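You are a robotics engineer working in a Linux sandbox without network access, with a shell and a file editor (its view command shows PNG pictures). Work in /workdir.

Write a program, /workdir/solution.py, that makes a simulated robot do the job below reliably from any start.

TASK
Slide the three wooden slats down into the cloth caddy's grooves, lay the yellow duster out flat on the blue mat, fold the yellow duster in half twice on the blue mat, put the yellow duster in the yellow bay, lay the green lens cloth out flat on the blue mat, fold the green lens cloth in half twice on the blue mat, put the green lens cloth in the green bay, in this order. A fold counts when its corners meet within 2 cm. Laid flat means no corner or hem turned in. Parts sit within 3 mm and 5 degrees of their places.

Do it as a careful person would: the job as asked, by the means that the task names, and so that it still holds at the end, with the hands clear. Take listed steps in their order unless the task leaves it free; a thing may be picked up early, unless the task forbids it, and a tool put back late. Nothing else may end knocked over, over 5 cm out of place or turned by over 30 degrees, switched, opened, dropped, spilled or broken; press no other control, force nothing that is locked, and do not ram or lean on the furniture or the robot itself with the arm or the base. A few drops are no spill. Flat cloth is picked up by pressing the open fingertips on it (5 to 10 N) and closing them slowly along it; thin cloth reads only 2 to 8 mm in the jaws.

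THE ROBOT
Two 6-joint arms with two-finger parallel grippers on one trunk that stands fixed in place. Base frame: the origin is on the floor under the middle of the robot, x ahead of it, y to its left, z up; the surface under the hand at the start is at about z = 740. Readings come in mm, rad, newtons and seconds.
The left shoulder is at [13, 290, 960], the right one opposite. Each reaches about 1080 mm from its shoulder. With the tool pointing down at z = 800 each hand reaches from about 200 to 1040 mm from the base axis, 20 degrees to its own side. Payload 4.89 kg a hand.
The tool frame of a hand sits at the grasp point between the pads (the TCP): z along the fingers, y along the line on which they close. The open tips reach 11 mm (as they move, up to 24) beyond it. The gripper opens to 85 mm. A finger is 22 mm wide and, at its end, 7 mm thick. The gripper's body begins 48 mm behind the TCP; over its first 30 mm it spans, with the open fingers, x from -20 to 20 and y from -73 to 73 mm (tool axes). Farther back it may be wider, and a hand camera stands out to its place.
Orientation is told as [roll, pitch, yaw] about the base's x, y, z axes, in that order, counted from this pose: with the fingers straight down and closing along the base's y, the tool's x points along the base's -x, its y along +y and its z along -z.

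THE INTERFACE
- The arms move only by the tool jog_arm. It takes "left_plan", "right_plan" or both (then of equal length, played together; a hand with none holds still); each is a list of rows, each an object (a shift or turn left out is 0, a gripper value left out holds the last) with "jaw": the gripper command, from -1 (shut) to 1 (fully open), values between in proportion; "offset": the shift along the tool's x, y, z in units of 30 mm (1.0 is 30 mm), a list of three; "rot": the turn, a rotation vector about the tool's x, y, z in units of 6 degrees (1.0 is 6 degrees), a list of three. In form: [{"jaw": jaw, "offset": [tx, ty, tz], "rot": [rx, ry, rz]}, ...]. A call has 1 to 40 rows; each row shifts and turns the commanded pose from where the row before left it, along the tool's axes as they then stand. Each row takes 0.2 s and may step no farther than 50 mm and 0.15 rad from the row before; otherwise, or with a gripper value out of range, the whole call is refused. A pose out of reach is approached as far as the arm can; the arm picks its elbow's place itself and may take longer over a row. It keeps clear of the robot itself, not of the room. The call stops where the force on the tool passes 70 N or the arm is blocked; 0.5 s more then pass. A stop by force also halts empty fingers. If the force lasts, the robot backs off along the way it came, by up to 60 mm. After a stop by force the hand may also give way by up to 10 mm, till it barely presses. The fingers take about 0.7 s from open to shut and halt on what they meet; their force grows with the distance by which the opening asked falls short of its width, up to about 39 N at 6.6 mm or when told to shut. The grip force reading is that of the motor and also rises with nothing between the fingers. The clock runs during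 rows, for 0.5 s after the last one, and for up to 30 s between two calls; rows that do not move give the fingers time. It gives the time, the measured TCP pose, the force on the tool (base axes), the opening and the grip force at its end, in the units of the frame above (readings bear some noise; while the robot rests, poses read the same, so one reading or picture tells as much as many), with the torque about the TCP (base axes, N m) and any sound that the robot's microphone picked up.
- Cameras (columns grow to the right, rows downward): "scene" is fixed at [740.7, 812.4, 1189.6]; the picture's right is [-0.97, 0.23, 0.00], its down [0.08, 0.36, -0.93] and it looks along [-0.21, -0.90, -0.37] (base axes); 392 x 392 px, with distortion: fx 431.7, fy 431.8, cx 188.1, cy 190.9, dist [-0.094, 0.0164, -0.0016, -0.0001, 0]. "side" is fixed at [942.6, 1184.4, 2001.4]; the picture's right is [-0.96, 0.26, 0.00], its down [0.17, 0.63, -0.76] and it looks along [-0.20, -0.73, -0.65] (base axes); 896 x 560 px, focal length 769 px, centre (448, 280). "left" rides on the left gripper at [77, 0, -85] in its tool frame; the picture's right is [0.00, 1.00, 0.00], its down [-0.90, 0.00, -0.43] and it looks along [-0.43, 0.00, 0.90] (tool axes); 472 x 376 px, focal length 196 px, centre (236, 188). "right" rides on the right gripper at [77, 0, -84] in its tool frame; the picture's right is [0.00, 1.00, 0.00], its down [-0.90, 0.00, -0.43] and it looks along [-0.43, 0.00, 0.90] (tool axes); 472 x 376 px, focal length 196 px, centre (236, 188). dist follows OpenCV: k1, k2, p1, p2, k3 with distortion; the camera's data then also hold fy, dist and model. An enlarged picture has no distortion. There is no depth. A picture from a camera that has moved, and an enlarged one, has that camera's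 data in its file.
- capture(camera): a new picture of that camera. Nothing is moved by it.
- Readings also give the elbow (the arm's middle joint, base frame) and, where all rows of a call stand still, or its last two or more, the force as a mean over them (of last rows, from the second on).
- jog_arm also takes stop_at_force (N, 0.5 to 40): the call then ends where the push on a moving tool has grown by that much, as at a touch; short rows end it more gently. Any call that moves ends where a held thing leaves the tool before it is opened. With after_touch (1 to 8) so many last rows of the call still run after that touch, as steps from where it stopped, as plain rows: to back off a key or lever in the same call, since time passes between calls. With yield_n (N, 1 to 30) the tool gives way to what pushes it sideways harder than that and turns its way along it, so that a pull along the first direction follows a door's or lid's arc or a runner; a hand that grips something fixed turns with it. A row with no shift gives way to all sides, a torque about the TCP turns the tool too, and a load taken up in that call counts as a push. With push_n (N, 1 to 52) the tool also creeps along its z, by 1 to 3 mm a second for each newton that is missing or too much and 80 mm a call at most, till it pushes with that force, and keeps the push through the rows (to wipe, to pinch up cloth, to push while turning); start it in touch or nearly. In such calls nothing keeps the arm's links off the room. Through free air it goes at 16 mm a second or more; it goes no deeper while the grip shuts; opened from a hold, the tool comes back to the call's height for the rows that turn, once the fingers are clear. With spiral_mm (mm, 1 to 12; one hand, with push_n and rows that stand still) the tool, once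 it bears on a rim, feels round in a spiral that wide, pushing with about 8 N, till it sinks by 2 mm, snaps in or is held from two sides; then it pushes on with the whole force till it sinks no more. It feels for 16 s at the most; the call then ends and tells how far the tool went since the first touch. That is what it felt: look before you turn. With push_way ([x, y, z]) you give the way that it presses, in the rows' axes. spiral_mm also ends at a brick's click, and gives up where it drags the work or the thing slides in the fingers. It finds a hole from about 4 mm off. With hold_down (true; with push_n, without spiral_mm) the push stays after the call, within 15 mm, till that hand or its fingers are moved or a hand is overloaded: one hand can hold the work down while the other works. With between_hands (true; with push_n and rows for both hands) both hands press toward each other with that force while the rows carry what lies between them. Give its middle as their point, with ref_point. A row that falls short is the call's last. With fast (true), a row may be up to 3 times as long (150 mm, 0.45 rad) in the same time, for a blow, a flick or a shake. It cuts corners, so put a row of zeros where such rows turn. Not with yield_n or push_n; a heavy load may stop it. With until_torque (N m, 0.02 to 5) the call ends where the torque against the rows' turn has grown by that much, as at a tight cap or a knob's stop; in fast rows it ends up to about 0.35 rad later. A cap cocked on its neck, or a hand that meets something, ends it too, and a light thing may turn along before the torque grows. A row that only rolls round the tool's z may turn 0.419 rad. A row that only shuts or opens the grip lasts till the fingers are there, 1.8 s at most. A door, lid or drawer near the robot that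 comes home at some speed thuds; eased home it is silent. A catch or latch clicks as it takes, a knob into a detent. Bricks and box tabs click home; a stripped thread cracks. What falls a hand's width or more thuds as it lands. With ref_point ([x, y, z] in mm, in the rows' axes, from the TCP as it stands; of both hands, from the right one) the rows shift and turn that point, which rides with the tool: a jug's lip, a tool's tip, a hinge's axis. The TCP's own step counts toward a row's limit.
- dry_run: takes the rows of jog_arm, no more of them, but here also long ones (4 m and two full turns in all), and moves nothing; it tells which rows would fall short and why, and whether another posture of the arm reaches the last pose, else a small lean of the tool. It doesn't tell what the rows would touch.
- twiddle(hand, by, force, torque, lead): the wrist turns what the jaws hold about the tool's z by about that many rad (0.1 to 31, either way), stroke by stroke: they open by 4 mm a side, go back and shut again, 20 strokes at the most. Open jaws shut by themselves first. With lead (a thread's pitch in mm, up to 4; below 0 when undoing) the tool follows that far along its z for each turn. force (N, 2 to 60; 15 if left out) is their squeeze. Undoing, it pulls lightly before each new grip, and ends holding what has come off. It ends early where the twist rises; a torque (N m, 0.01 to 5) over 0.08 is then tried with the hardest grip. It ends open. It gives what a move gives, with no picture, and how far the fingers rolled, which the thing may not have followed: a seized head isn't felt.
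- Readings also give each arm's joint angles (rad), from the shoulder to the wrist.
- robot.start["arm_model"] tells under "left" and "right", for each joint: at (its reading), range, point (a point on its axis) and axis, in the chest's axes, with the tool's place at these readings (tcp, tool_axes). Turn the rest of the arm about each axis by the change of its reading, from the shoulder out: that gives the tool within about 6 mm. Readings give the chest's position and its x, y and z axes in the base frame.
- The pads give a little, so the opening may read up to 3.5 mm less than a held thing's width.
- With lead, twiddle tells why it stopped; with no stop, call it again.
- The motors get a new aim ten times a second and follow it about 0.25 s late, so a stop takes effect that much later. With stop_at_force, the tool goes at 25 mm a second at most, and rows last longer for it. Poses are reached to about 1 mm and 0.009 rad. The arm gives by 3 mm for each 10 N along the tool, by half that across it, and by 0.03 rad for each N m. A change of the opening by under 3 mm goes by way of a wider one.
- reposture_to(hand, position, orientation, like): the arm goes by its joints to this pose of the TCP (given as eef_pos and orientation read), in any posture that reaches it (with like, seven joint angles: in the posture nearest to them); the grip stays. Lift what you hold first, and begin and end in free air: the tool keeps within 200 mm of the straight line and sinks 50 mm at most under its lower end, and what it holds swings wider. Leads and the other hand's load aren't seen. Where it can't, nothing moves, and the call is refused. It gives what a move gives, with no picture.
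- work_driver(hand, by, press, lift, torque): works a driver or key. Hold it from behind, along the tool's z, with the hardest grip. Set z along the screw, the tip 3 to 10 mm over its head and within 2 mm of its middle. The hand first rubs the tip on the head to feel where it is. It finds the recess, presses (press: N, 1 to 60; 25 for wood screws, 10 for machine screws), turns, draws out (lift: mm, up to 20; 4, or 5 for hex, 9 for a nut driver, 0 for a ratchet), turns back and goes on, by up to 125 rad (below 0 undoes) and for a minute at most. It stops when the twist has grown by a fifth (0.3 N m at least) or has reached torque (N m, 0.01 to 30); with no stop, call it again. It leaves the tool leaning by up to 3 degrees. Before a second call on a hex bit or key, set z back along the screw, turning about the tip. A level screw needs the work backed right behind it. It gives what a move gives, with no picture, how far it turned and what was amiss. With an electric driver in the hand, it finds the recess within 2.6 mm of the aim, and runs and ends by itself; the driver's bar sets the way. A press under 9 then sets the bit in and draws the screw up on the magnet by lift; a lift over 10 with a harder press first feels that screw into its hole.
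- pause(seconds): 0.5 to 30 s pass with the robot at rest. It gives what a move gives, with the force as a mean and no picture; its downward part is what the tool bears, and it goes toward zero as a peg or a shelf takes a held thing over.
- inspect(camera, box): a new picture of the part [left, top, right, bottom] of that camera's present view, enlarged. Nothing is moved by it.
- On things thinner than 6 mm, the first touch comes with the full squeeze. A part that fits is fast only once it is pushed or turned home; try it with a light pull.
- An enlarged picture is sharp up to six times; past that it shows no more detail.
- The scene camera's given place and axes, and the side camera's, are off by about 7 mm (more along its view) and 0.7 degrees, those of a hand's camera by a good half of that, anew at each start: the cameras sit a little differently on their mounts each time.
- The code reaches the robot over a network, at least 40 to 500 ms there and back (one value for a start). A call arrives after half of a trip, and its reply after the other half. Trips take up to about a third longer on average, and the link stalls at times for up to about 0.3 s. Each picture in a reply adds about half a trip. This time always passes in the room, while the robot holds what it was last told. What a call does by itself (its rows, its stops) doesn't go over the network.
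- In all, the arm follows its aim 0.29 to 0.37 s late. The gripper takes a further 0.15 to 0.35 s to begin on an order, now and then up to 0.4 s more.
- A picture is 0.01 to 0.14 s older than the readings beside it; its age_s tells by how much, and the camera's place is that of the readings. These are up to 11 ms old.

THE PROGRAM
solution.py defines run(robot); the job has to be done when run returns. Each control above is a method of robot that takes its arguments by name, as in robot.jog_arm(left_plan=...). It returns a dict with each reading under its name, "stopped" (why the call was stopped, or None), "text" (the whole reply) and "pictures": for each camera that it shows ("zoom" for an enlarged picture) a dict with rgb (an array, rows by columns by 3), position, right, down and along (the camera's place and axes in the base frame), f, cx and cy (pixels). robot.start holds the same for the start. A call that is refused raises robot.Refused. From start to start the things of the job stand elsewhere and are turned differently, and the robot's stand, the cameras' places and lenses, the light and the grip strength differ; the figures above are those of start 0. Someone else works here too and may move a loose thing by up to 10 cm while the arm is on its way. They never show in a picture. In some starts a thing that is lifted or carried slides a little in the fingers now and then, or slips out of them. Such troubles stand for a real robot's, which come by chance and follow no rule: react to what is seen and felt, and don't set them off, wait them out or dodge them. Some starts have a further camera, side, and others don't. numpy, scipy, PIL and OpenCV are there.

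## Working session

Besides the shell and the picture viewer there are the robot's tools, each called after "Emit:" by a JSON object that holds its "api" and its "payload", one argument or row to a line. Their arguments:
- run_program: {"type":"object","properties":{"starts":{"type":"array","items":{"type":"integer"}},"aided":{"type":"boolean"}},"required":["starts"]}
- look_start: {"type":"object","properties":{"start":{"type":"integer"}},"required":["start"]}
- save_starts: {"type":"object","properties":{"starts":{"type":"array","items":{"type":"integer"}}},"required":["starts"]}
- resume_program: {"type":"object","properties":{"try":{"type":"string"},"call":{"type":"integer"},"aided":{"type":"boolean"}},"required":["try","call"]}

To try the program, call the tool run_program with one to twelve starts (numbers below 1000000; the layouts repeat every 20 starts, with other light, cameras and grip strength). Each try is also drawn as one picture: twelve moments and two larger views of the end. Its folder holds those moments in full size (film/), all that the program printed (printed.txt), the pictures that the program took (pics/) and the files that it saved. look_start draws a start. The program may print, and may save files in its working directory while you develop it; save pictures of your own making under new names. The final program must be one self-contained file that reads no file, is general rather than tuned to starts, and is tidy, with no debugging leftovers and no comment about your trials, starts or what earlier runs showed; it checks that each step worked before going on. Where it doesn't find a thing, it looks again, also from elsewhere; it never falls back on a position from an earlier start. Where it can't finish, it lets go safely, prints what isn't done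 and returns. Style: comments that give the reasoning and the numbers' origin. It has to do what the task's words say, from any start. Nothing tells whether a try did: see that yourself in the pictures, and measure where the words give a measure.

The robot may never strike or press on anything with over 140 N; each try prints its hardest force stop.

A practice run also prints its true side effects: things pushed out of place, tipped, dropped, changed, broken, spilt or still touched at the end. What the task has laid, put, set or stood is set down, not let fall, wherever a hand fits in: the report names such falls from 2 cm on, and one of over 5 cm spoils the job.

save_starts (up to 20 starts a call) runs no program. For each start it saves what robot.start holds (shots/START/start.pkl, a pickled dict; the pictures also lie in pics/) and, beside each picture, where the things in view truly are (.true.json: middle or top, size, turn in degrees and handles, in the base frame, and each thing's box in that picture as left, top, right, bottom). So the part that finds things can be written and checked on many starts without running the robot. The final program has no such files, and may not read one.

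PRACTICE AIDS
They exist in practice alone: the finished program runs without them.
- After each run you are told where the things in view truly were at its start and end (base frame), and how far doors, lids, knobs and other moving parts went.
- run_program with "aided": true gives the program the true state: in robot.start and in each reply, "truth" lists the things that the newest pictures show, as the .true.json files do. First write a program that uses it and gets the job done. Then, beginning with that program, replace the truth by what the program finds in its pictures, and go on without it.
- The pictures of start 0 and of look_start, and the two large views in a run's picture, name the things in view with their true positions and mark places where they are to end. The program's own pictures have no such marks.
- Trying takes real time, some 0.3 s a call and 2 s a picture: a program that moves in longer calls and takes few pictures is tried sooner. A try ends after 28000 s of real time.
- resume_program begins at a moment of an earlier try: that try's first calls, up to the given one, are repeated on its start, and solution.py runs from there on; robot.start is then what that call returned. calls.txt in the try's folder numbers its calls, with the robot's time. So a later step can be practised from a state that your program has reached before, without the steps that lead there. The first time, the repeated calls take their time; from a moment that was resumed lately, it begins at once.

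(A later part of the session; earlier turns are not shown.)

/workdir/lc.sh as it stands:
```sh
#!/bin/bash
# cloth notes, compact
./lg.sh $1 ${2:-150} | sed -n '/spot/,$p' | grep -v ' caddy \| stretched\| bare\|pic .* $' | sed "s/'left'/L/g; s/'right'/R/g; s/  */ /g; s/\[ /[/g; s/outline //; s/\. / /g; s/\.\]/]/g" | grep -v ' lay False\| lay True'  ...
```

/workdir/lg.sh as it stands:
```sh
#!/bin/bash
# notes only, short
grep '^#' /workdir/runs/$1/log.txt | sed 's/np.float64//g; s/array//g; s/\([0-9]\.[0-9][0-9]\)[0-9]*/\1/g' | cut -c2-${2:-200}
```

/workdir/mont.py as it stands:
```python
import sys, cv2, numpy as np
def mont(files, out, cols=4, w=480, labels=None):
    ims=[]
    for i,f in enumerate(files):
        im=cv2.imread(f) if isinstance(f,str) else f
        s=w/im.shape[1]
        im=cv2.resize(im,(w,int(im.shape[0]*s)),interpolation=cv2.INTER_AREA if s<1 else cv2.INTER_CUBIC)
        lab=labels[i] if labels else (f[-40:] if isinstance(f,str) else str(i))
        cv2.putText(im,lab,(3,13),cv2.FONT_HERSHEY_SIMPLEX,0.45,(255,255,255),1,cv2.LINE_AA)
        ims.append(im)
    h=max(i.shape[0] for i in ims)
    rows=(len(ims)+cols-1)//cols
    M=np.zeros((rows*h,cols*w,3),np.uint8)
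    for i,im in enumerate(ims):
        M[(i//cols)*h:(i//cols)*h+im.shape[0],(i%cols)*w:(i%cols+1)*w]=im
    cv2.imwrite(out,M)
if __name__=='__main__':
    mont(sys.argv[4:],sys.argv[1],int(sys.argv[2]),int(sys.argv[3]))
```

```bash
cd /workdir; for s in 127 129 131 132 138; do echo == $s; ./lc.sh 029_start$s | grep -v 'fold None\|fold (14' | sed 's/top \([0-9]*\)\.0/\1/; s/pinched/p/'; done
```

```text
== 127
t=138 spot [571 127] 216.88
t=141 None 0.35 [170.7 174.9 192.4 191 ] [22.7 24.2 1.3 54 ] [16.9 19.3 43.9 46.5] 3 19 <o1 d[131 146 151 168 201 220] z[12 1 1 12] 58>
t=156 p [R, L] [2.5, 2.8] [2.5, 1.9]
t=183 face up 0.83 [271 209.6 268.5 252.4] [1.1 1.4 10 0.8] [4.1 3.5 5.7 7.8] 8 8 <o2 d[202 256 266 271 343 359] z[4 12 1 1] 26>
t=198 p [L, R] [2.1, 2.3] [2.1, 2.3]
t=222 face up 0.96 [273.1 276.7 271.2 252.3] [3.9 10.9 8.6 0.4] [6.4 2.4 5.2 1.6] 5 5 <o3 d[258 262 267 270 368 379] z[1 12 1 4] 16>
t=222 brush 1 right
t=241 face up 0.91 [247.5 251 275.4 260.8] [3 10.5 11.8 3.6] [9.2 7.9 7.1 4.1] 13 6 <o4 d[256 256 260 270 362 374] z[1 8 1 1] 15>
t=254 p [L, R] [2.0, 1.2] [2.0, 1.2]
t=266 None 0.93 [249.3 260.3 273.4 269.1] [1.6 2 6.7 6 ] [1.8 8.5 3.3 2.5] 12 6 <o5 d[260 264 265 271 362 387] z[1 8 1 2] 11>
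t=266 draw taut 0
t=282 None 0.95 [262.2 262.1 267.8 270.2] [2.7 0.4 6 4.4] [1.2 9.8 3.3 1.9] 11 3 <o6 d[260 268 268 272 367 388] z[1 9 1 2] 11>
t=282 draw taut 1
t=301 None 0.97 [271.4 272.4 265.8 264.2] [2 2.3 0.7 2.5] [2 2.1 2 1.7] 2 3 <o7 d[265 271 271 273 377 387] z[1 8 1 2] 9>
t=301 FLAT
t=314 p [R, L] [2.3, 2.1] [2.3, 2.1]
t=330 folded 1 [134.9 289 138.2 271.1] [0.6 4.8 17.6 3 ] [1.4 1.9 15.4 5.2] 7 6 miss 16 <o8 d[132 147 272 272 301 311] z[9 1 3 14] 16>
t=330 OPEN OUT
t=344 p [R, L] [2.3, 2.9] [2.3, 2.9]
t=366 None 0.94 [269.8 256.9 275 256.9] [2.8 1.9 8.6 0.2] [2.2 3.8 2.9 1.7] 4 1 <o9 d[242 260 272 276 367 376] z[1 9 8 9] 11>
t=366 brush 2 right
t=385 None 0.35 [175.7 175.8 133 222.4] [54.2 2.2 0.9 44.3] [44.4 11.8 39.2 46.6] 17 15 <o10 d[128 141 152 167 200 215] z[10 1 9 12] 55>
t=401 p [R, L] [2.4, 2.5] [2.4, 2.5]
t=433 face up 0.49 [251.1 225.4 179.2 281.9] [7.4 7.4 78.8 22.9] [3.8 76.1 72 15.2] 1 42 <o11 d[32 238 258 274 307 338] z[19 13 8 11] 21>
t=444 p [L] [4.0] [3.6]
t=463 face up 0.41 [375.2 196.2 260.5 135.1] [4.6 145.5 7.7 8.9] [130.7 133.9 2.5 8.3] 4 28 <o12 d[39 140 242 266 323 332] z[1 7 8 8] 28>
t=476 p [L, R] [2.2, 2.8] [2.2, 2.5]
t=499 face up 0.94 [263 264.3 271 269.6] [27.8 4.8 4.5 3.2] [21.4 2.9 1.8 13.9] 3 2 <o13 d[238 257 261 269 353 371] z[5 3 8 6] 16>
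t=499 brush 0 right
t=519 face up 0.82 [235.7 279.2 281.1 222.1] [13.2 1.1 22.3 0.8] [9.5 8.4 15.6 16.5] 6 18 <o14 d[205 241 258 272 330 358] z[5 2 8 7] 16>
t=534 p [R, L] [2.6, 2.8] [2.6, 2.8]
t=559 face up 0.95 [265.9 262.6 268.9 270.7] [0.4 18.6 2.2 4.3] [4 13.7 2.6 2.9] 2 4 <o15 d[246 259 269 271 368 371] z[6 6 1 4] 18>
t=559 brush 1 right
t=578 face up 0.87 [255.4 252.3 259.6 248.1] [9.1 0.6 1.8 9 ] [22.4 4.8 4.4 7.1] 27 11 <o16 d[246 251 268 273 344 388] z[6 1 1 2] 15>
t=591 p [L] [1.6] [1.6]
t=609 face up 0.44 [164.8 233.1 155.7 275 ] [4.3 68.3 1.9 18.1] [63.2 59.9 14.2 10 ] 14 20 <o17 d[33 161 239 241 302 317] z[1 12 6 4] 40>
t=620 STOP stopped in row 9 (right hand): the held thing left the tool; the commanded pose is now the measured one
t=621 p [L, R] [3.5, 0.0] [3.5, 0.0]
t=630 None 0.43 [148.5 257.1 162.4 270.6] [3.5 85.1 7.3 22.1] [78.9 75 15.3 9.9] 11 12 <o18 d[39 158 227 237 298 309] z[8 6 6 1] 40>
t=644 p [L, R] [1.5, 3.3] [1.5, 3.3]
t=647 STOP stopped in row 15 (left hand): the held thing left the tool; the commanded pose is now the measured one
t=655 LOST
t=665 None 0.46 [254.6 135.8 218.3 206.1] [20.9 3.8 2.5 62.8] [17.6 17.5 53.2 53.4] 4 19 <o19 d[105 129 219 240 251 264] z[3 17 9 1] 30>
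t=678 p [L] [3.1] [3.1]
t=698 face up 0.32 [180.6 274.2 42.4 273.6] [58 27.1 2.6 5 ] [52.3 19.5 2.6 43.2] 7 31 <o20 d[37 127 217 222 252 274] z[14 2 9 9] 32>
t=712 p [L, R] [2.4, 2.6] [2.2, 2.6]
t=721 EXC Traceback (most recent call last):
== 129
t=134 spot [571 133] 216.88
t=137 None 0.35 [177.1 177.1 191.5 191.6] [23.6 29.9 1.2 53.4] [20.2 25.3 43.4 46.1] 3 19 <o1 d[128 145 151 170 201 219] z[12 1 1 13] 58>
t=150 p [R, L] [2.5, 0.0] [2.5, 0.0]
t=165 None 0.34 [164.9 174.4 192.1 187.3] [20.1 20.9 2 52.5] [14.2 15.7 42.5 45.2] 3 18 <o2 d[129 146 152 167 204 216] z[15 1 2 13] 57>
t=180 p [R, L] [2.7, 3.9] [2.0, 2.3]
t=205 face up 0.90 [257.5 274.9 257.3 267.2] [3.2 47.8 0.6 0.3] [38.1 35.7 4.8 1.1] 5 2 <o3 d[231 242 261 268 335 371] z[1 1 1 1] 21>
t=218 p [R, L] [2.2, 2.1] [2.2, 2.1]
t=233 face down 0.83 [227.1 275 232.3 265.9] [5.6 5.6 6.3 1.6] [3 4.5 1.8 1.9] 3 3 <o4 d[213 223 267 271 340 352] z[13 12 4 6] 22>
t=247 p [R, L] [1.5, 2.4] [1.5, 2.4]
t=272 face up 0.97 [274.1 260.6 266.1 276.7] [3.7 2.7 7.7 1.6] [2.5 8.4 1.6 1.5] 2 3 <o5 d[257 259 275 277 372 382] z[1 1 9 3] 14>
t=272 draw taut 1
t=291 face up 0.98 [277.1 268.4 263.5 273.9] [3.4 4.8 5.4 1.3] [2.3 8.1 2.1 1.5] 2 2 <o6 d[257 264 274 277 376 382] z[1 1 10 2] 13>
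t=291 draw taut 1
t=309 face up 0.98 [277.6 268.2 264 273.7] [3.3 3.7 5.9 1.4] [1.5 8.9 2 1.5] 2 2 <o7 d[257 265 274 277 377 382] z[1 1 9 2] 13>
t=324 p [R, L] [2.0, 2.2] [2.0, 2.2]
t=340 face down 0.82 [225 269.8 222.2 276.5] [2.5 3.3 3.3 0.3] [3.3 4.3 2.8 1.3] 3 2 <o8 d[220 221 265 275 345 352] z[2 13 8 2] 16>
t=352 p [R, L] [2.3, 1.7] [2.3, 1.7]
t=374 face up 0.96 [275.6 272 251.3 275.6] [1.9 4.2 13.9 4 ] [1.5 5.8 9.1 2.2] 3 7 <o9 d[256 259 274 275 361 391] z[1 1 1 1] 19>
t=374 brush 2 left
t=393 face up 0.30 [155.9 160.2 200.8 189.7] [9.5 9.1 31.6 92.4] [6.6 26.4 80.3 88.2] 3 15 <o10 d[67 136 167 178 188 205] z[10 17 5 5] 39>
t=406 p [L] [4.7] [2.3]
t=425 face up 0.37 [178.8 294.2 50.9 319.9] [106.5 2.7 1 14.2] [98.6 23.3 13.1 88.5] 29 40 <o11 d[47 60 288 292 297 309] z[7 14 1 7] 28>
t=438 p [L, R] [2.1, 1.8] [2.1, 1.8]
t=460 face up 0.80 [262.4 267.5 235.1 252 ] [52.8 4.5 3.9 11 ] [46 7.6 15.4 39.7] 5 9 <o12 d[193 233 234 267 315 336] z[18 8 4 1] 24>
t=473 p [L, R] [4.5, 2.0] [2.1, 2.0]
t=495 face up 0.95 [254.4 277.3 271.3 265.8] [2.1 13.4 4.8 6.3] [14.1 8.2 2.2 5 ] 10 6 <o13 d[258 262 268 268 360 387] z[1 1 2 4] 16>
t=495 brush 1 right
t=512 STOP stopped in row 12 (left hand): the force on the tool passed its limit at 88 N (the readings are from after the stop); the commanded pose i
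t=512 TRAVEL STOPPED stopped in row 12 (left hand): the force on the tool passed its limit at 88 N (the readings are from after the stop); the comman
t=513 STOP stopped in row 4 (right hand): the force on the tool passed its limit at 103 N (the readings are from after the stop); the commanded pose 
t=521 face up 0.13 [183.2 71.5 187.7 117.3] [1.1 2.6 2.3 84.7] [1.3 4 79.7 77.7] 4 34 <o14 d[117 136 174 178 199 239] z[10 9 23 1] 74>
t=533 p [R] [0.0] [0.0]
t=542 None 0.15 [207.4 69.9 246.7 147.5] [1.6 19.1 3.4 112.9] [12.4 15 103.9 104 ] 3 40 <o15 d[123 124 200 202 206 242] z[14 9 44 5] 71>
t=554 p [R] [4.3] [3.3]
t=557 STOP stopped in row 11 (right hand): the held thing left the tool; the commanded pose is now the measured one
t=566 LOST
t=578 None 0.15 [152.8 75 175.7 142.2] [0.2 0.9 8 61 ] [1.4 6.7 50.9 54.5] 9 45 <o16 d[93 108 123 166 170 177] z[14 63 46 2] 69>
t=590 p [R] [0.0] [0.0]
t=600 None 0.17 [156 72.8 190 148.2] [0.8 3.5 0.5 59.2] [1.3 4.9 47.9 52.6] 9 43 <o17 d[115 117 117 135 154 186] z[36 34 3 17] 83>
t=620 p [R] [3.9] [2.4]
t=642 face up 0.29 [174.1 185.9 164.8 122.2] [30 17.8 32.7 2 ] [22.5 22.8 28.7 25.4] 7 14 <o18 d[109 137 146 149 163 213] z[10 1 5 6] 52>
t=656 p [R, L] [6.9, 4.7] [6.1, 2.6]
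t=688 face up 0.58 [222.2 198.6 233.1 279.4] [0.4 3.8 60.2 38.9] [7.2 56.4 50.7 32.7] 19 27 <o19 d[101 216 261 270 271 332] z[1 6 6 4] 22>
t=700 p [L, R] [2.5, 2.1] [2.5, 2.1]
t=722 EXC Traceback (most recent call last):
== 131
t=146 spot [571 130] 215.86
t=149 None 0.38 [155.3 191.9 211 179.4] [19.9 1.9 23.7 50.9] [15.5 19.9 39.8 44.3] 10 22 <o1 d[126 141 161 196 202 235] z[13 13 1 12] 58>
t=164 p [R, L] [4.8, 2.6] [2.3, 1.3]
t=191 face up 0.70 [256.2 207.2 263.1 225.5] [29.8 1.4 14.8 1.4] [32.4 14.4 4.5 17.7] 11 4 <o2 d[183 198 247 270 301 339] z[10 15 1 2] 33>
t=207 p [L, R] [3.7, 2.5] [1.6, 2.5]
t=237 face up 0.98 [275.6 275.4 267.7 264.6] [5 5.7 5.4 4.7] [3.7 2.2 3 2.7] 8 3 <o3 d[264 268 274 275 382 383] z[1 1 1 1] 11>
t=237 FLAT
t=251 p [R, L] [2.6, 2.5] [2.6, 2.5]
t=268 folded 1 [134.9 272.1 137.6 276.1] [1.5 2.7 2.3 0.7] [2.5 1.9 1.9 1.5] 3 2 miss 4 <o4 d[134 139 275 276 306 308] z[6 3 1 13] 14>
t=283 p [R, L] [4.2, 4.2] [4.4, 3.6]
t=284 lying 0.0
t=304 folded 2 [137.7 140.7 137.7 139.3] [1.5 1.6 6.5 2.3] [1.4 2.2 3 1.3] 2 1 miss 9 <o6 d[132 134 138 142 191 195] z[14 13 6 1] 23>
t=307 stow 44 0.01 {R: -4.44e-16} {R: 0.0} -1.57 {R: 0.0}
t=321 p [R] [3.1] [3.1]
t=327 over bay [0 0 169 0 0 0 0] 3.6
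t=337 IN BAY 0 0.01 TRUE d[122 132 134 138 185 187] z[11 5 21 17] 40
t=343 spot [571 130] 215.83
t=347 None 0.27 [128.2 246.3 133.6 225.6] [10 58.3 47.7 28.5] [50.9 50.5 41 35.5] 5 23 <o10 d[52 83 200 207 220 231] z[1 21 1 9] 56>
t=360 p [R] [0.2] [0.2]
t=369 None 0.26 [118.3 232.4 141.7 229.6] [15.7 55.5 49.1 32.5] [48.6 48.5 43 30.7] 5 23 <o11 d[52 79 178 200 218 223] z[6 3 1 10] 55>
t=382 p [R] [3.7] [3.7]
t=401 STOP right hand out of reach, approached as far as the arm can: row 1 (row 1: joint 3 at its end (1 is at the shoulder); short by 35.0 mm and 0
t=401 TRAVEL STOPPED a pose was out of reach
t=404 STOP right hand out of reach, approached as far as the arm can: row 1 (row 1: joint 3 at its end (1 is at the shoulder); short by 10.0 mm and 0
t=411 face up 0.30 [129.6 181.1 160 239.4] [1.7 1.2 0.9 89.3] [6 17.6 81.4 77.6] 13 23 <o12 d[104 141 175 181 196 233] z[18 7 5 5] 44>
t=424 p [L, R] [0.0, 3.3] [0.0, 3.3]
t=439 None 0.28 [173.3 182 120 160.9] [36.5 0.6 5.2 15 ] [27 18.6 11.3 29.9] 5 36 <o13 d[130 133 143 173 182 223] z[1 5 16 7] 43>
t=453 p [L, R] [2.1, 4.8] [2.1, 4.0]
t=479 face up 0.47 [294.1 112.9 254.3 233.6] [3.4 63.5 19.5 24.8] [55.6 56.9 17.4 19 ] 3 40 <o14 d[14 216 253 265 286 290] z[6 5 6 11] 34>
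t=496 p [R, L] [2.8, 4.3] [2.8, 1.9]
t=522 face up 0.83 [273 246.2 258.6 220.8] [2.9 3.9 3.5 6.6] [1.8 1.8 7 6.1] 13 9 <o15 d[229 243 247 273 343 359] z[4 1 13 12] 26>
t=535 p [L, R] [2.0, 4.4] [2.0, 2.0]
t=558 face up 0.96 [268.5 263.3 271.1 266 ] [1.3 2.9 6.3 0.7] [3 2.7 1.3 2.8] 3 1 <o16 d[260 268 270 270 377 379] z[3 1 1 8] 9>
t=558 FLAT
t=572 p [R, L] [5.3, 8.0] [2.6, 2.7]
t=589 folded 1 [133.2 270.7 133.1 274.7] [11.1 4.4 2.5 0.9] [3.8 2.2 3.1 3.1] 3 2 miss 7 <o17 d[117 137 268 272 297 299] z[4 14 4 7] 20>
t=589 OPEN OUT
t=603 p [R, L] [3.6, 2.8] [3.6, 2.4]
t=626 None 0.53 [183.6 284 174.5 265.5] [99.2 1.4 7.1 23.1] [90.7 5.8 17.8 87.5] 6 18 <o18 d[86 160 242 268 271 296] z[11 12 1 2] 32>
t=639 p [R, L] [8.7, 2.1] [8.7, 1.6]
t=663 face up 0.96 [268.7 257.7 271.6 271.3] [1.5 9.4 5.6 4.7] [7.7 3.9 3.4 2.3] 2 3 <o19 d[248 267 270 270 369 377] z[1 1 11 1] 13>
t=663 brush 1 right
t=680 STOP stopped in row 9 (left hand): the force on the tool passed its limit at 83 N (the readings are from after the stop); the commanded pose is
t=680 TRAVEL STOPPED stopped in row 9 (left hand): the force on the tool passed its limit at 83 N (the readings are from after the stop); the command
t=692 face up 0.24 [141 167.6 161.9 142.7] [43.5 19.7 28.7 19.7] [39 21.5 20 35.3] 8 24 <o20 d[82 112 125 151 156 179] z[24 1 1 2] 51>
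t=704 p [L] [2.5] [2.0]
t=722 EXC Traceback (most recent call last):
== 132
t=165 spot [547 127] 214.76
t=169 None 0.35 [172.1 175.7 192.1 191.5] [22.5 26.2 0.8 54.6] [17.2 21.5 44.6 47 ] 2 19 <o1 d[131 146 151 168 201 220] z[12 1 1 12] 58>
t=187 p [R, L] [2.5, 2.7] [2.5, 1.8]
t=215 face up 0.69 [261.6 215.6 244.7 193.5] [1.3 4.4 1 0.9] [9.5 1.9 1.1 8 ] 12 11 <o2 d[197 207 247 248 300 338] z[11 11 14 1] 31>
t=231 p [R, L] [2.0, 2.5] [2.0, 2.5]
t=256 face up 0.96 [273.6 265.7 270.8 273.9] [6 36.9 1.1 5 ] [31.5 21.9 1.3 4 ] 5 2 <o3 d[225 272 274 275 350 387] z[1 11 1 1] 18>
t=272 p [R, L] [1.7, 1.8] [1.7, 1.8]
t=290 face down 0.77 [213.4 276.5 205.3 266 ] [6.4 15.1 2.8 9.8] [13.7 8.5 5.5 5.4] 14 2 <o4 d[205 207 259 264 318 347] z[12 16 5 1] 23>
t=304 p [R, L] [2.3, 2.4] [1.9, 2.4]
t=327 face up 0.98 [272.4 270 269.7 270 ] [5.9 2 10.8 4.7] [2.2 3.8 2.5 4 ] 4 1 <o5 d[254 269 269 272 368 384] z[5 1 5 2] 10>
t=327 brush 2 right
t=353 face up 0.36 [185.5 219.6 185.6 270 ] [125.6 13.8 6.1 7.3] [119.5 10.6 5.1 110.2] 4 20 <o6 d[131 152 187 216 239 264] z[8 25 3 7] 58>
t=367 p [L] [1.9] [1.9]
t=393 face up 0.57 [327.8 213.5 409.5 123.4] [6.9 38.3 101.9 88.3] [23.9 92 81.4 81 ] 5 32 <o7 d[28 68 311 325 338 356] z[1 1 1 3] 30>
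t=410 p [L, R] [2.2, 2.1] [2.2, 0.2]
t=430 None 0.57 [322.4 204.9 419.8 132.8] [9.6 28.9 106.6 92.9] [14.8 96.7 86.1 85.4] 5 29 <o8 d[68 123 239 283 318 342] z[3 1 1 4] 29>
t=447 p [R, L] [1.9, 4.0] [1.9, 2.1]
t=472 face up 0.83 [262.5 250.4 265.2 239.8] [2.1 1 13.9 47.5] [2.7 9.6 39.3 35.4] 5 3 <o9 d[184 248 258 264 320 354] z[6 5 1 5] 28>
t=487 p [L, R] [2.8, 2.5] [2.8, 2.5]
t=512 face up 0.99 [273.6 267.4 270.8 272.9] [1.5 0.5 11.3 4.1] [5 4 2.1 1.6] 7 2 <o10 d[256 273 275 275 376 386] z[4 1 10 1] 14>
t=512 brush 2 right
t=532 STOP stopped in row 12 (left hand): the force on the tool passed its limit at 70 N (the readings are from after the stop); the commanded pose i
t=532 TRAVEL STOPPED stopped in row 12 (left hand): the force on the tool passed its limit at 70 N (the readings are from after the stop); the comman
t=546 face up 0.05 [97.6 46.6 79.6 67.8] [6 0.9 1.2 20.7] [19.3 1.5 17.4 17.6] 5 33 <o11 d[102 131 138 198 207 211] z[7 11 47 54] 82>
t=558 p [R] [0.0] [0.0]
t=576 spot [547 127] 214.76
t=584 spot [547 127] 214.76
t=584 TROUBLE it isn't in sight on the mat
t=598 spot [547 127] 214.76
t=606 spot [547 127] 214.76
t=606 TROUBLE it isn't in sight on the mat
t=620 spot [547 127] 214.76
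t=628 spot [547 127] 214.76
t=628 TROUBLE it isn't in sight on the mat
== 138
t=125 spot [568 88] 214.99
t=128 None 0.35 [170.7 173.8 193 191.9] [22.8 24.5 1.2 55.1] [17.3 19.3 45 47.4] 3 20 <o1 d[131 146 151 169 202 220] z[12 1 1 12] 58>
t=142 p [R, L] [2.5, 1.6] [2.5, 1.6]
t=169 face up 0.84 [265.1 203 268.7 275.9] [7.6 1.8 5.1 1.8] [3.3 2.7 2.4 1.5] 5 16 <o2 d[202 261 271 276 339 372] z[1 1 1 1] 24>
t=182 p [L, R] [2.4, 2.0] [2.4, 2.0]
t=203 face up 0.98 [267 270.8 269.7 270.9] [2.3 6.8 2.7 2.7] [5.2 4 1.4 3 ] 3 2 <o3 d[262 269 272 278 377 387] z[1 1 1 2] 11>
t=203 FLAT
t=215 p [R, L] [2.3, 2.4] [2.3, 2.4]
t=231 folded 1 [142.5 292.7 133.2 275.8] [0.9 20.7 9 1.6] [19.4 3.9 1.1 5.8] 7 7 miss 23 <o4 d[120 150 274 276 304 307] z[7 3 7 8] 20>
t=231 OPEN OUT
t=244 p [R, L] [4.2, 2.9] [4.0, 2.6]
t=265 None 0.42 [104.2 280.6 123.1 273.8] [1.7 0.8 14.5 12.3] [3.9 5.1 10.1 9.3] 6 7 <o5 d[108 124 262 277 280 306] z[12 5 1 10] 21>
t=280 p [L, R] [2.8, 2.0] [1.6, 1.3]
t=291 LOST
t=300 None 0.45 [248.8 178 304.1 129.1] [15 3.4 67.7 56.3] [14.6 63.8 49.6 50.4] 15 19 <o6 d[142 161 169 237 251 263] z[9 8 1 9] 33>
t=316 p [R, L] [2.4, 4.9] [2.4, 1.9]
t=340 face up 0.50 [250.9 184.5 289 115 ] [3.3 4.8 9.6 42 ] [4.5 10.2 28.9 36 ] 12 33 <o7 d[118 185 231 257 284 286] z[5 7 3 1] 30>
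t=354 p [R, L] [2.5, 2.4] [2.5, 2.4]
t=376 face up 0.93 [246.1 275.3 268 271.8] [7.7 2 34 1.5] [2.1 23.4 20.6 3.2] 6 5 <o8 d[225 236 267 273 341 368] z[11 13 11 1] 20>
t=389 p [L, R] [2.4, 3.7] [2.4, 2.0]
t=402 face down 0.77 [220.3 271.7 206.7 273.5] [4.1 0.7 0.3 12.2] [2.1 2.4 4.5 9.9] 2 3 <o9 d[196 217 260 270 329 340] z[1 14 1 28] 28>
t=414 p [L, R] [2.5, 2.4] [2.5, 2.4]
t=436 face up 0.99 [268.9 273.8 266.2 273.8] [2.8 6.6 0.8 1 ] [1.5 2.4 1.9 2.3] 4 1 <o10 d[269 271 273 274 381 388] z[2 1 2 5] 11>
t=436 FLAT
t=448 p [R, L] [2.3, 2.2] [2.3, 2.2]
t=463 folded 1 [136.1 275.8 136.1 277.2] [1.9 2.1 1.6 0.6] [1.2 1.8 1.8 1.2] 1 1 miss 4 <o11 d[136 138 276 276 308 308] z[1 5 9 11] 14>
t=477 p [R, L] [4.0, 4.1] [4.0, 4.1]
t=479 lying 0.0
t=496 folded 2 [139.6 137.1 138.2 137.1] [1.5 2.7 1.7 1.4] [1.3 1.2 1.1 1.3] 1 1 miss 6 <o13 d[136 137 137 139 193 195] z[11 15 2 9] 17>
t=500 stow 34 -0.01 {R: 2.22e-16} {R: 0.0} -1.53 {R: 0.0}
t=512 p [R] [6.2] [3.4]
t=518 over bay [0 0 169 0 0 0 0] 3.4
t=528 IN BAY 0 0.07 TRUE d[123 125 132 137 182 184] z[16 24 18 15] 36
t=533 spot [565 88] 214.58
t=537 None 0.27 [132.5 243.8 131.6 226.3] [10.4 60.1 45.5 27.6] [52.5 52.5 39.1 35.3] 5 22 <o17 d[52 83 200 207 221 231] z[1 21 1 9] 56>
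t=548 p [R] [2.4] [2.4]
t=572 face up 0.38 [312.4 150.5 258.8 162.8] [1.3 0.8 79.7 31 ] [42 74 67.5 28.9] 2 23 <o18 d[119 177 182 264 265 316] z[4 1 10 9] 41>
t=583 p [R, L] [2.0, 2.4] [2.0, 2.4]
t=608 face up 0.43 [169.8 249 235.8 238.6] [107.6 1.1 8.1 24.3] [101.7 15.2 18.8 98.8] 19 17 <o19 d[83 206 221 243 268 325] z[14 2 1 13] 56>
t=621 None 0.43 [196.6 247.5 220.3 233.7] [126.4 1.5 7.5 15 ] [119.5 13.7 18 116.2] 21 6 <o20 d[83 206 221 243 268 325] z[14 2 1 13] 56>
t=634 p [R, L] [2.3, 9.0] [2.3, 9.0]
t=658 face up 0.39 [231.7 202.9 116.9 256.1] [3.6 0.3 2.1 70 ] [3.9 4.3 63.6 66.6] 8 24 <o21 d[52 201 215 240 270 301] z[11 9 7 23] 32>
t=670 p [L] [2.7] [2.2]
t=690 face up 0.41 [218.7 218.3 68.3 304.8] [52.9 9.5 1.2 23.2] [40 17.7 21.2 40.1] 28 41 <o22 d[118 163 191 203 224 306] z[1 5 1 3] 46>
t=703 p [L, R] [2.6, 3.1] [2.6, 3.1]
t=721 EXC Traceback (most recent call last):
```

```bash
cd /workdir; R=runs/029_start; python3 mont.py v/m.png 4 1600 ${R}122/o06.png ${R}122/o07.png ${R}123/o05.png ${R}123/o06.png ${R}123/o10.png ${R}123/o11.png ${R}125/o17.png ${R}125/o18.png ${R}127/o07.png ${R}127/o08.png ${R}131/o16.png ${R}131/o17.png ${R}138/o03.png ${R}138/o04.png ${R}123/o13.png ${R}123/o15.png
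```

```text
(no output)
```

View /workdir/v/m.png

```text
read_image /workdir/v/m.png failed: ret.returncode=1, ret.stderr=b'convert: the picture is 6400x6400 pixels; each side may be at most 4096\n'
```

```bash
cd /workdir; cat mont.py; R=runs/029_start; python3 mont.py v/m.png 4 400 ${R}122/o06.png ${R}122/o07.png ${R}123/o05.png ${R}123/o06.png ${R}123/o10.png ${R}123/o11.png ${R}125/o17.png ${R}125/o18.png ${R}127/o07.png ${R}127/o08.png ${R}131/o16.png ${R}131/o17.png ${R}138/o03.png ${R}138/o04.png ${R}123/o13.png ${R}123/o15.png
```

```text
import sys, cv2, numpy as np
def mont(files, out, cols=4, w=480, labels=None):
    ims=[]
    for i,f in enumerate(files):
        im=cv2.imread(f) if isinstance(f,str) else f
        s=w/im.shape[1]
        im=cv2.resize(im,(w,int(im.shape[0]*s)),interpolation=cv2.INTER_AREA if s<1 else cv2.INTER_CUBIC)
        lab=labels[i] if labels else (f[-40:] if isinstance(f,str) else str(i))
        cv2.putText(im,lab,(3,13),cv2.FONT_HERSHEY_SIMPLEX,0.45,(255,255,255),1,cv2.LINE_AA)
        ims.append(im)
    h=max(i.shape[0] for i in ims)
    rows=(len(ims)+cols-1)//cols
    M=np.zeros((rows*h,cols*w,3),np.uint8)
    for i,im in enumerate(ims):
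        M[(i//cols)*h:(i//cols)*h+im.shape[0],(i%cols)*w:(i%cols+1)*w]=im
    cv2.imwrite(out,M)
if __name__=='__main__':
    mont(sys.argv[4:],sys.argv[1],int(sys.argv[2]),int(sys.argv[3]))
```

View /workdir/v/m.png

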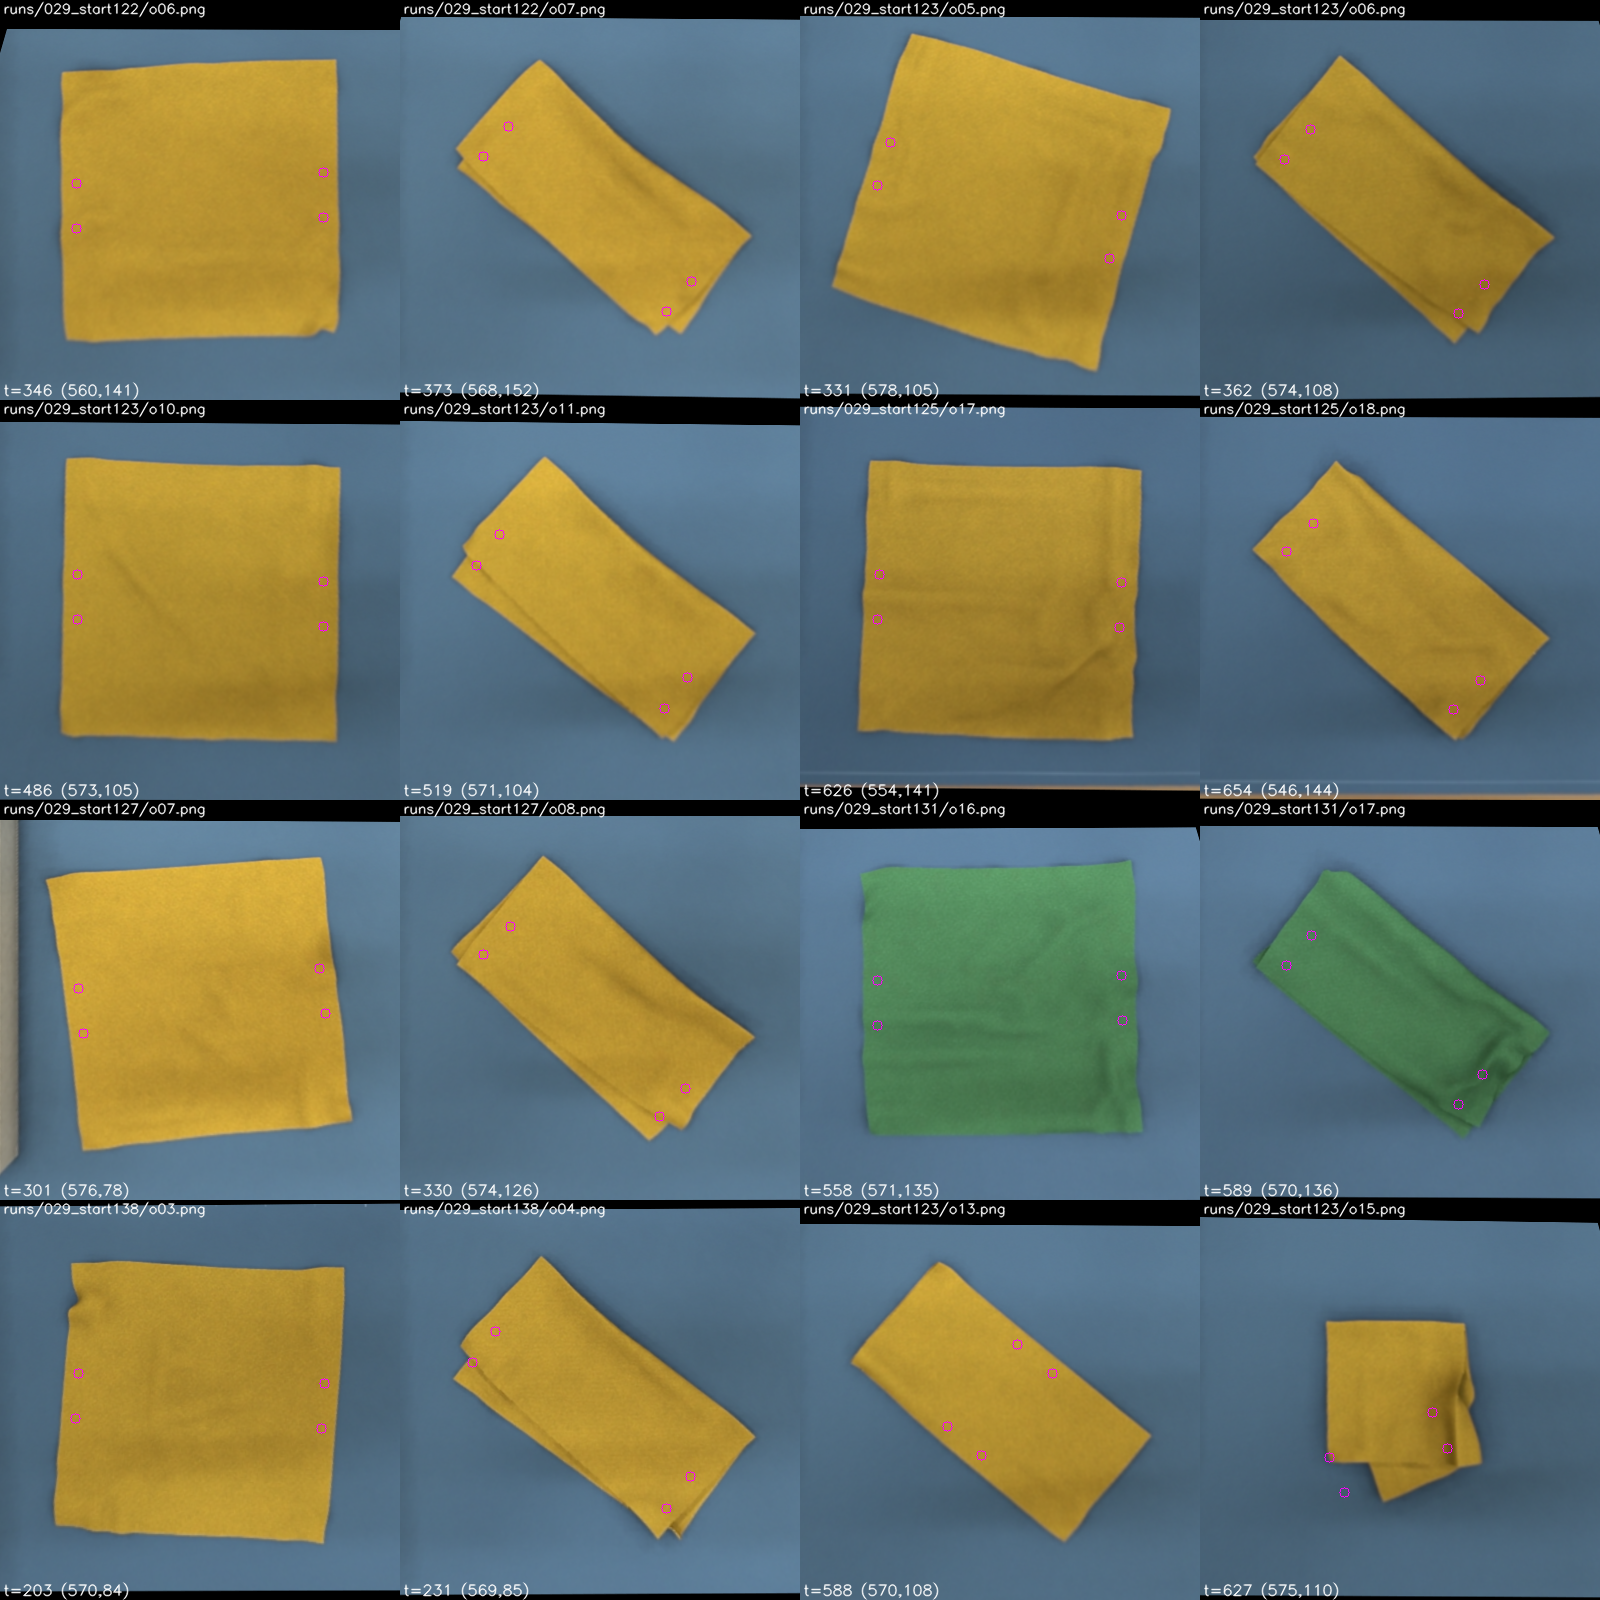

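```bash
cd /workdir; R=runs/029_start; python3 mont.py v/m.png 4 480 ${R}120/o1[3-5]*.png ${R}120/o11_v.png ${R}125/o1[0-2]*.png ${R}125/o08_v.png ${R}131/o0[7-9]*.png ${R}123/o14_v.png ${R}138/o1[4-6]*.png ${R}138/o12_v.png
```

```text
(no output)
```

View /workdir/v/m.png

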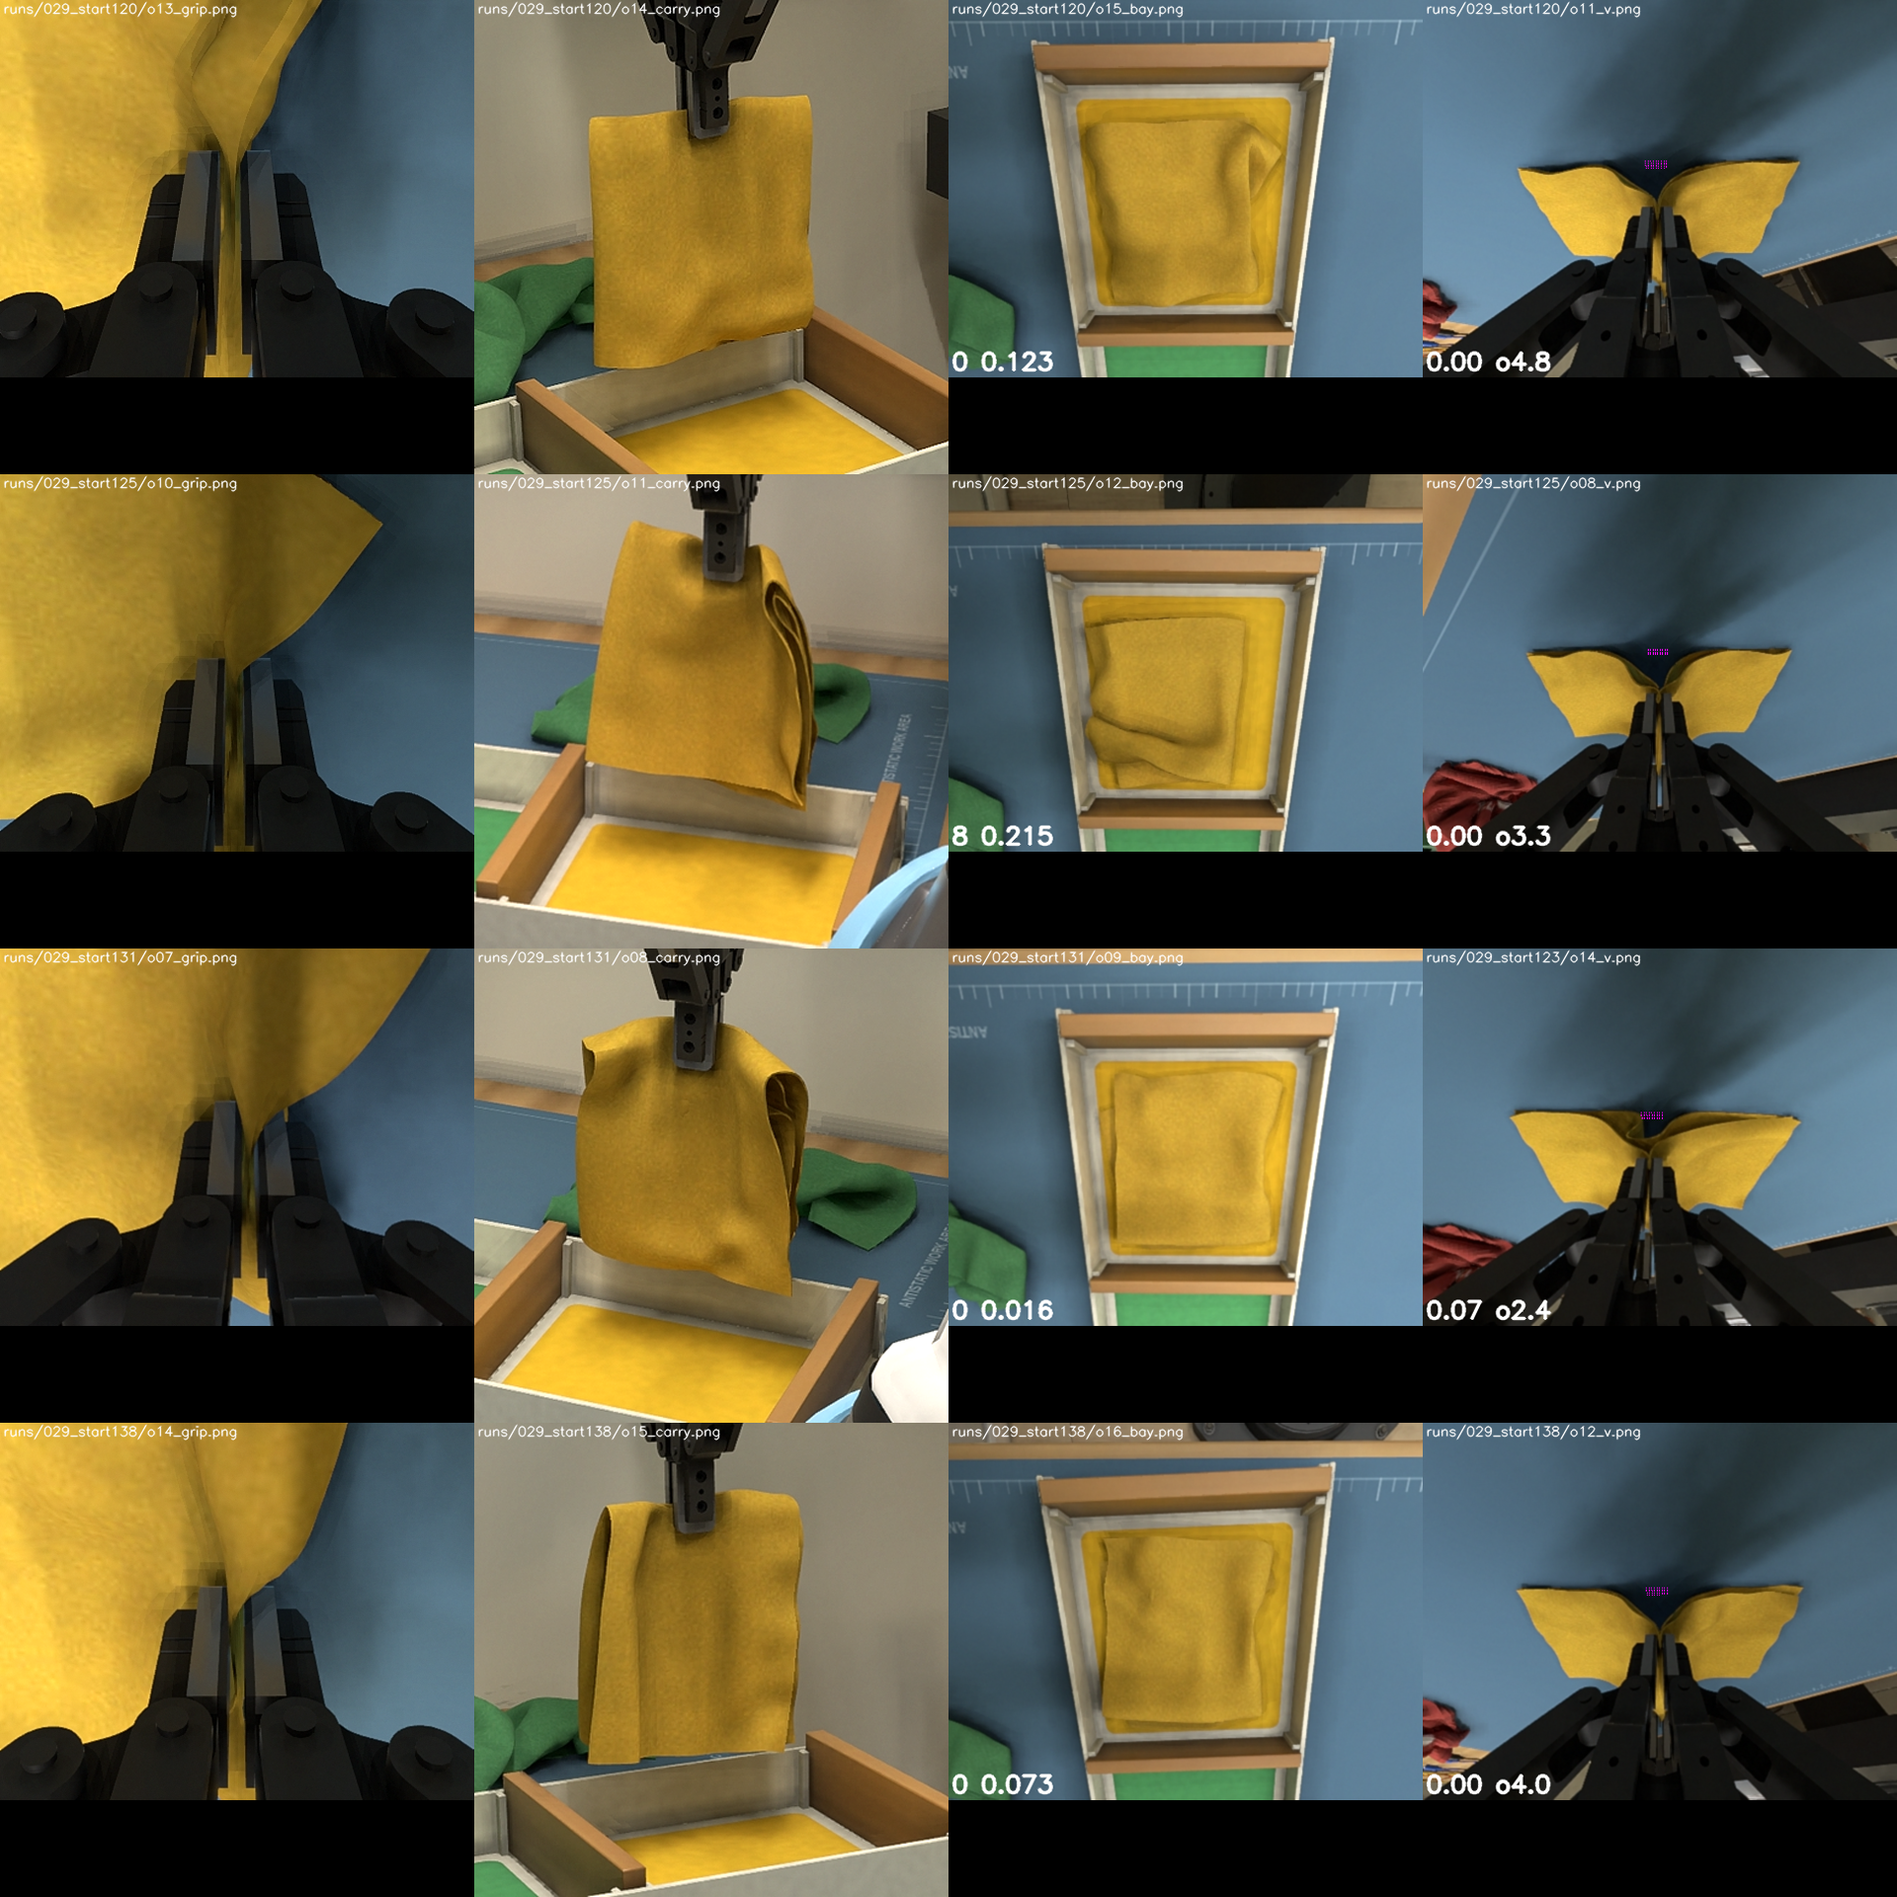

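```bash
cd /workdir; R=runs/029_start; python3 mont.py v/m.png 6 320 ${R}121/o0[1-9].png ${R}121/o1[0-5].png ${R}120/o1[6-9].png ${R}120/o20.png ${R}138/o1[7-9].png ${R}138/o2[1-2].png ${R}131/o1[1-5].png ${R}123/o0[1-4].png ${R}126/o0[6-7].png
```

```text
(no output)
```

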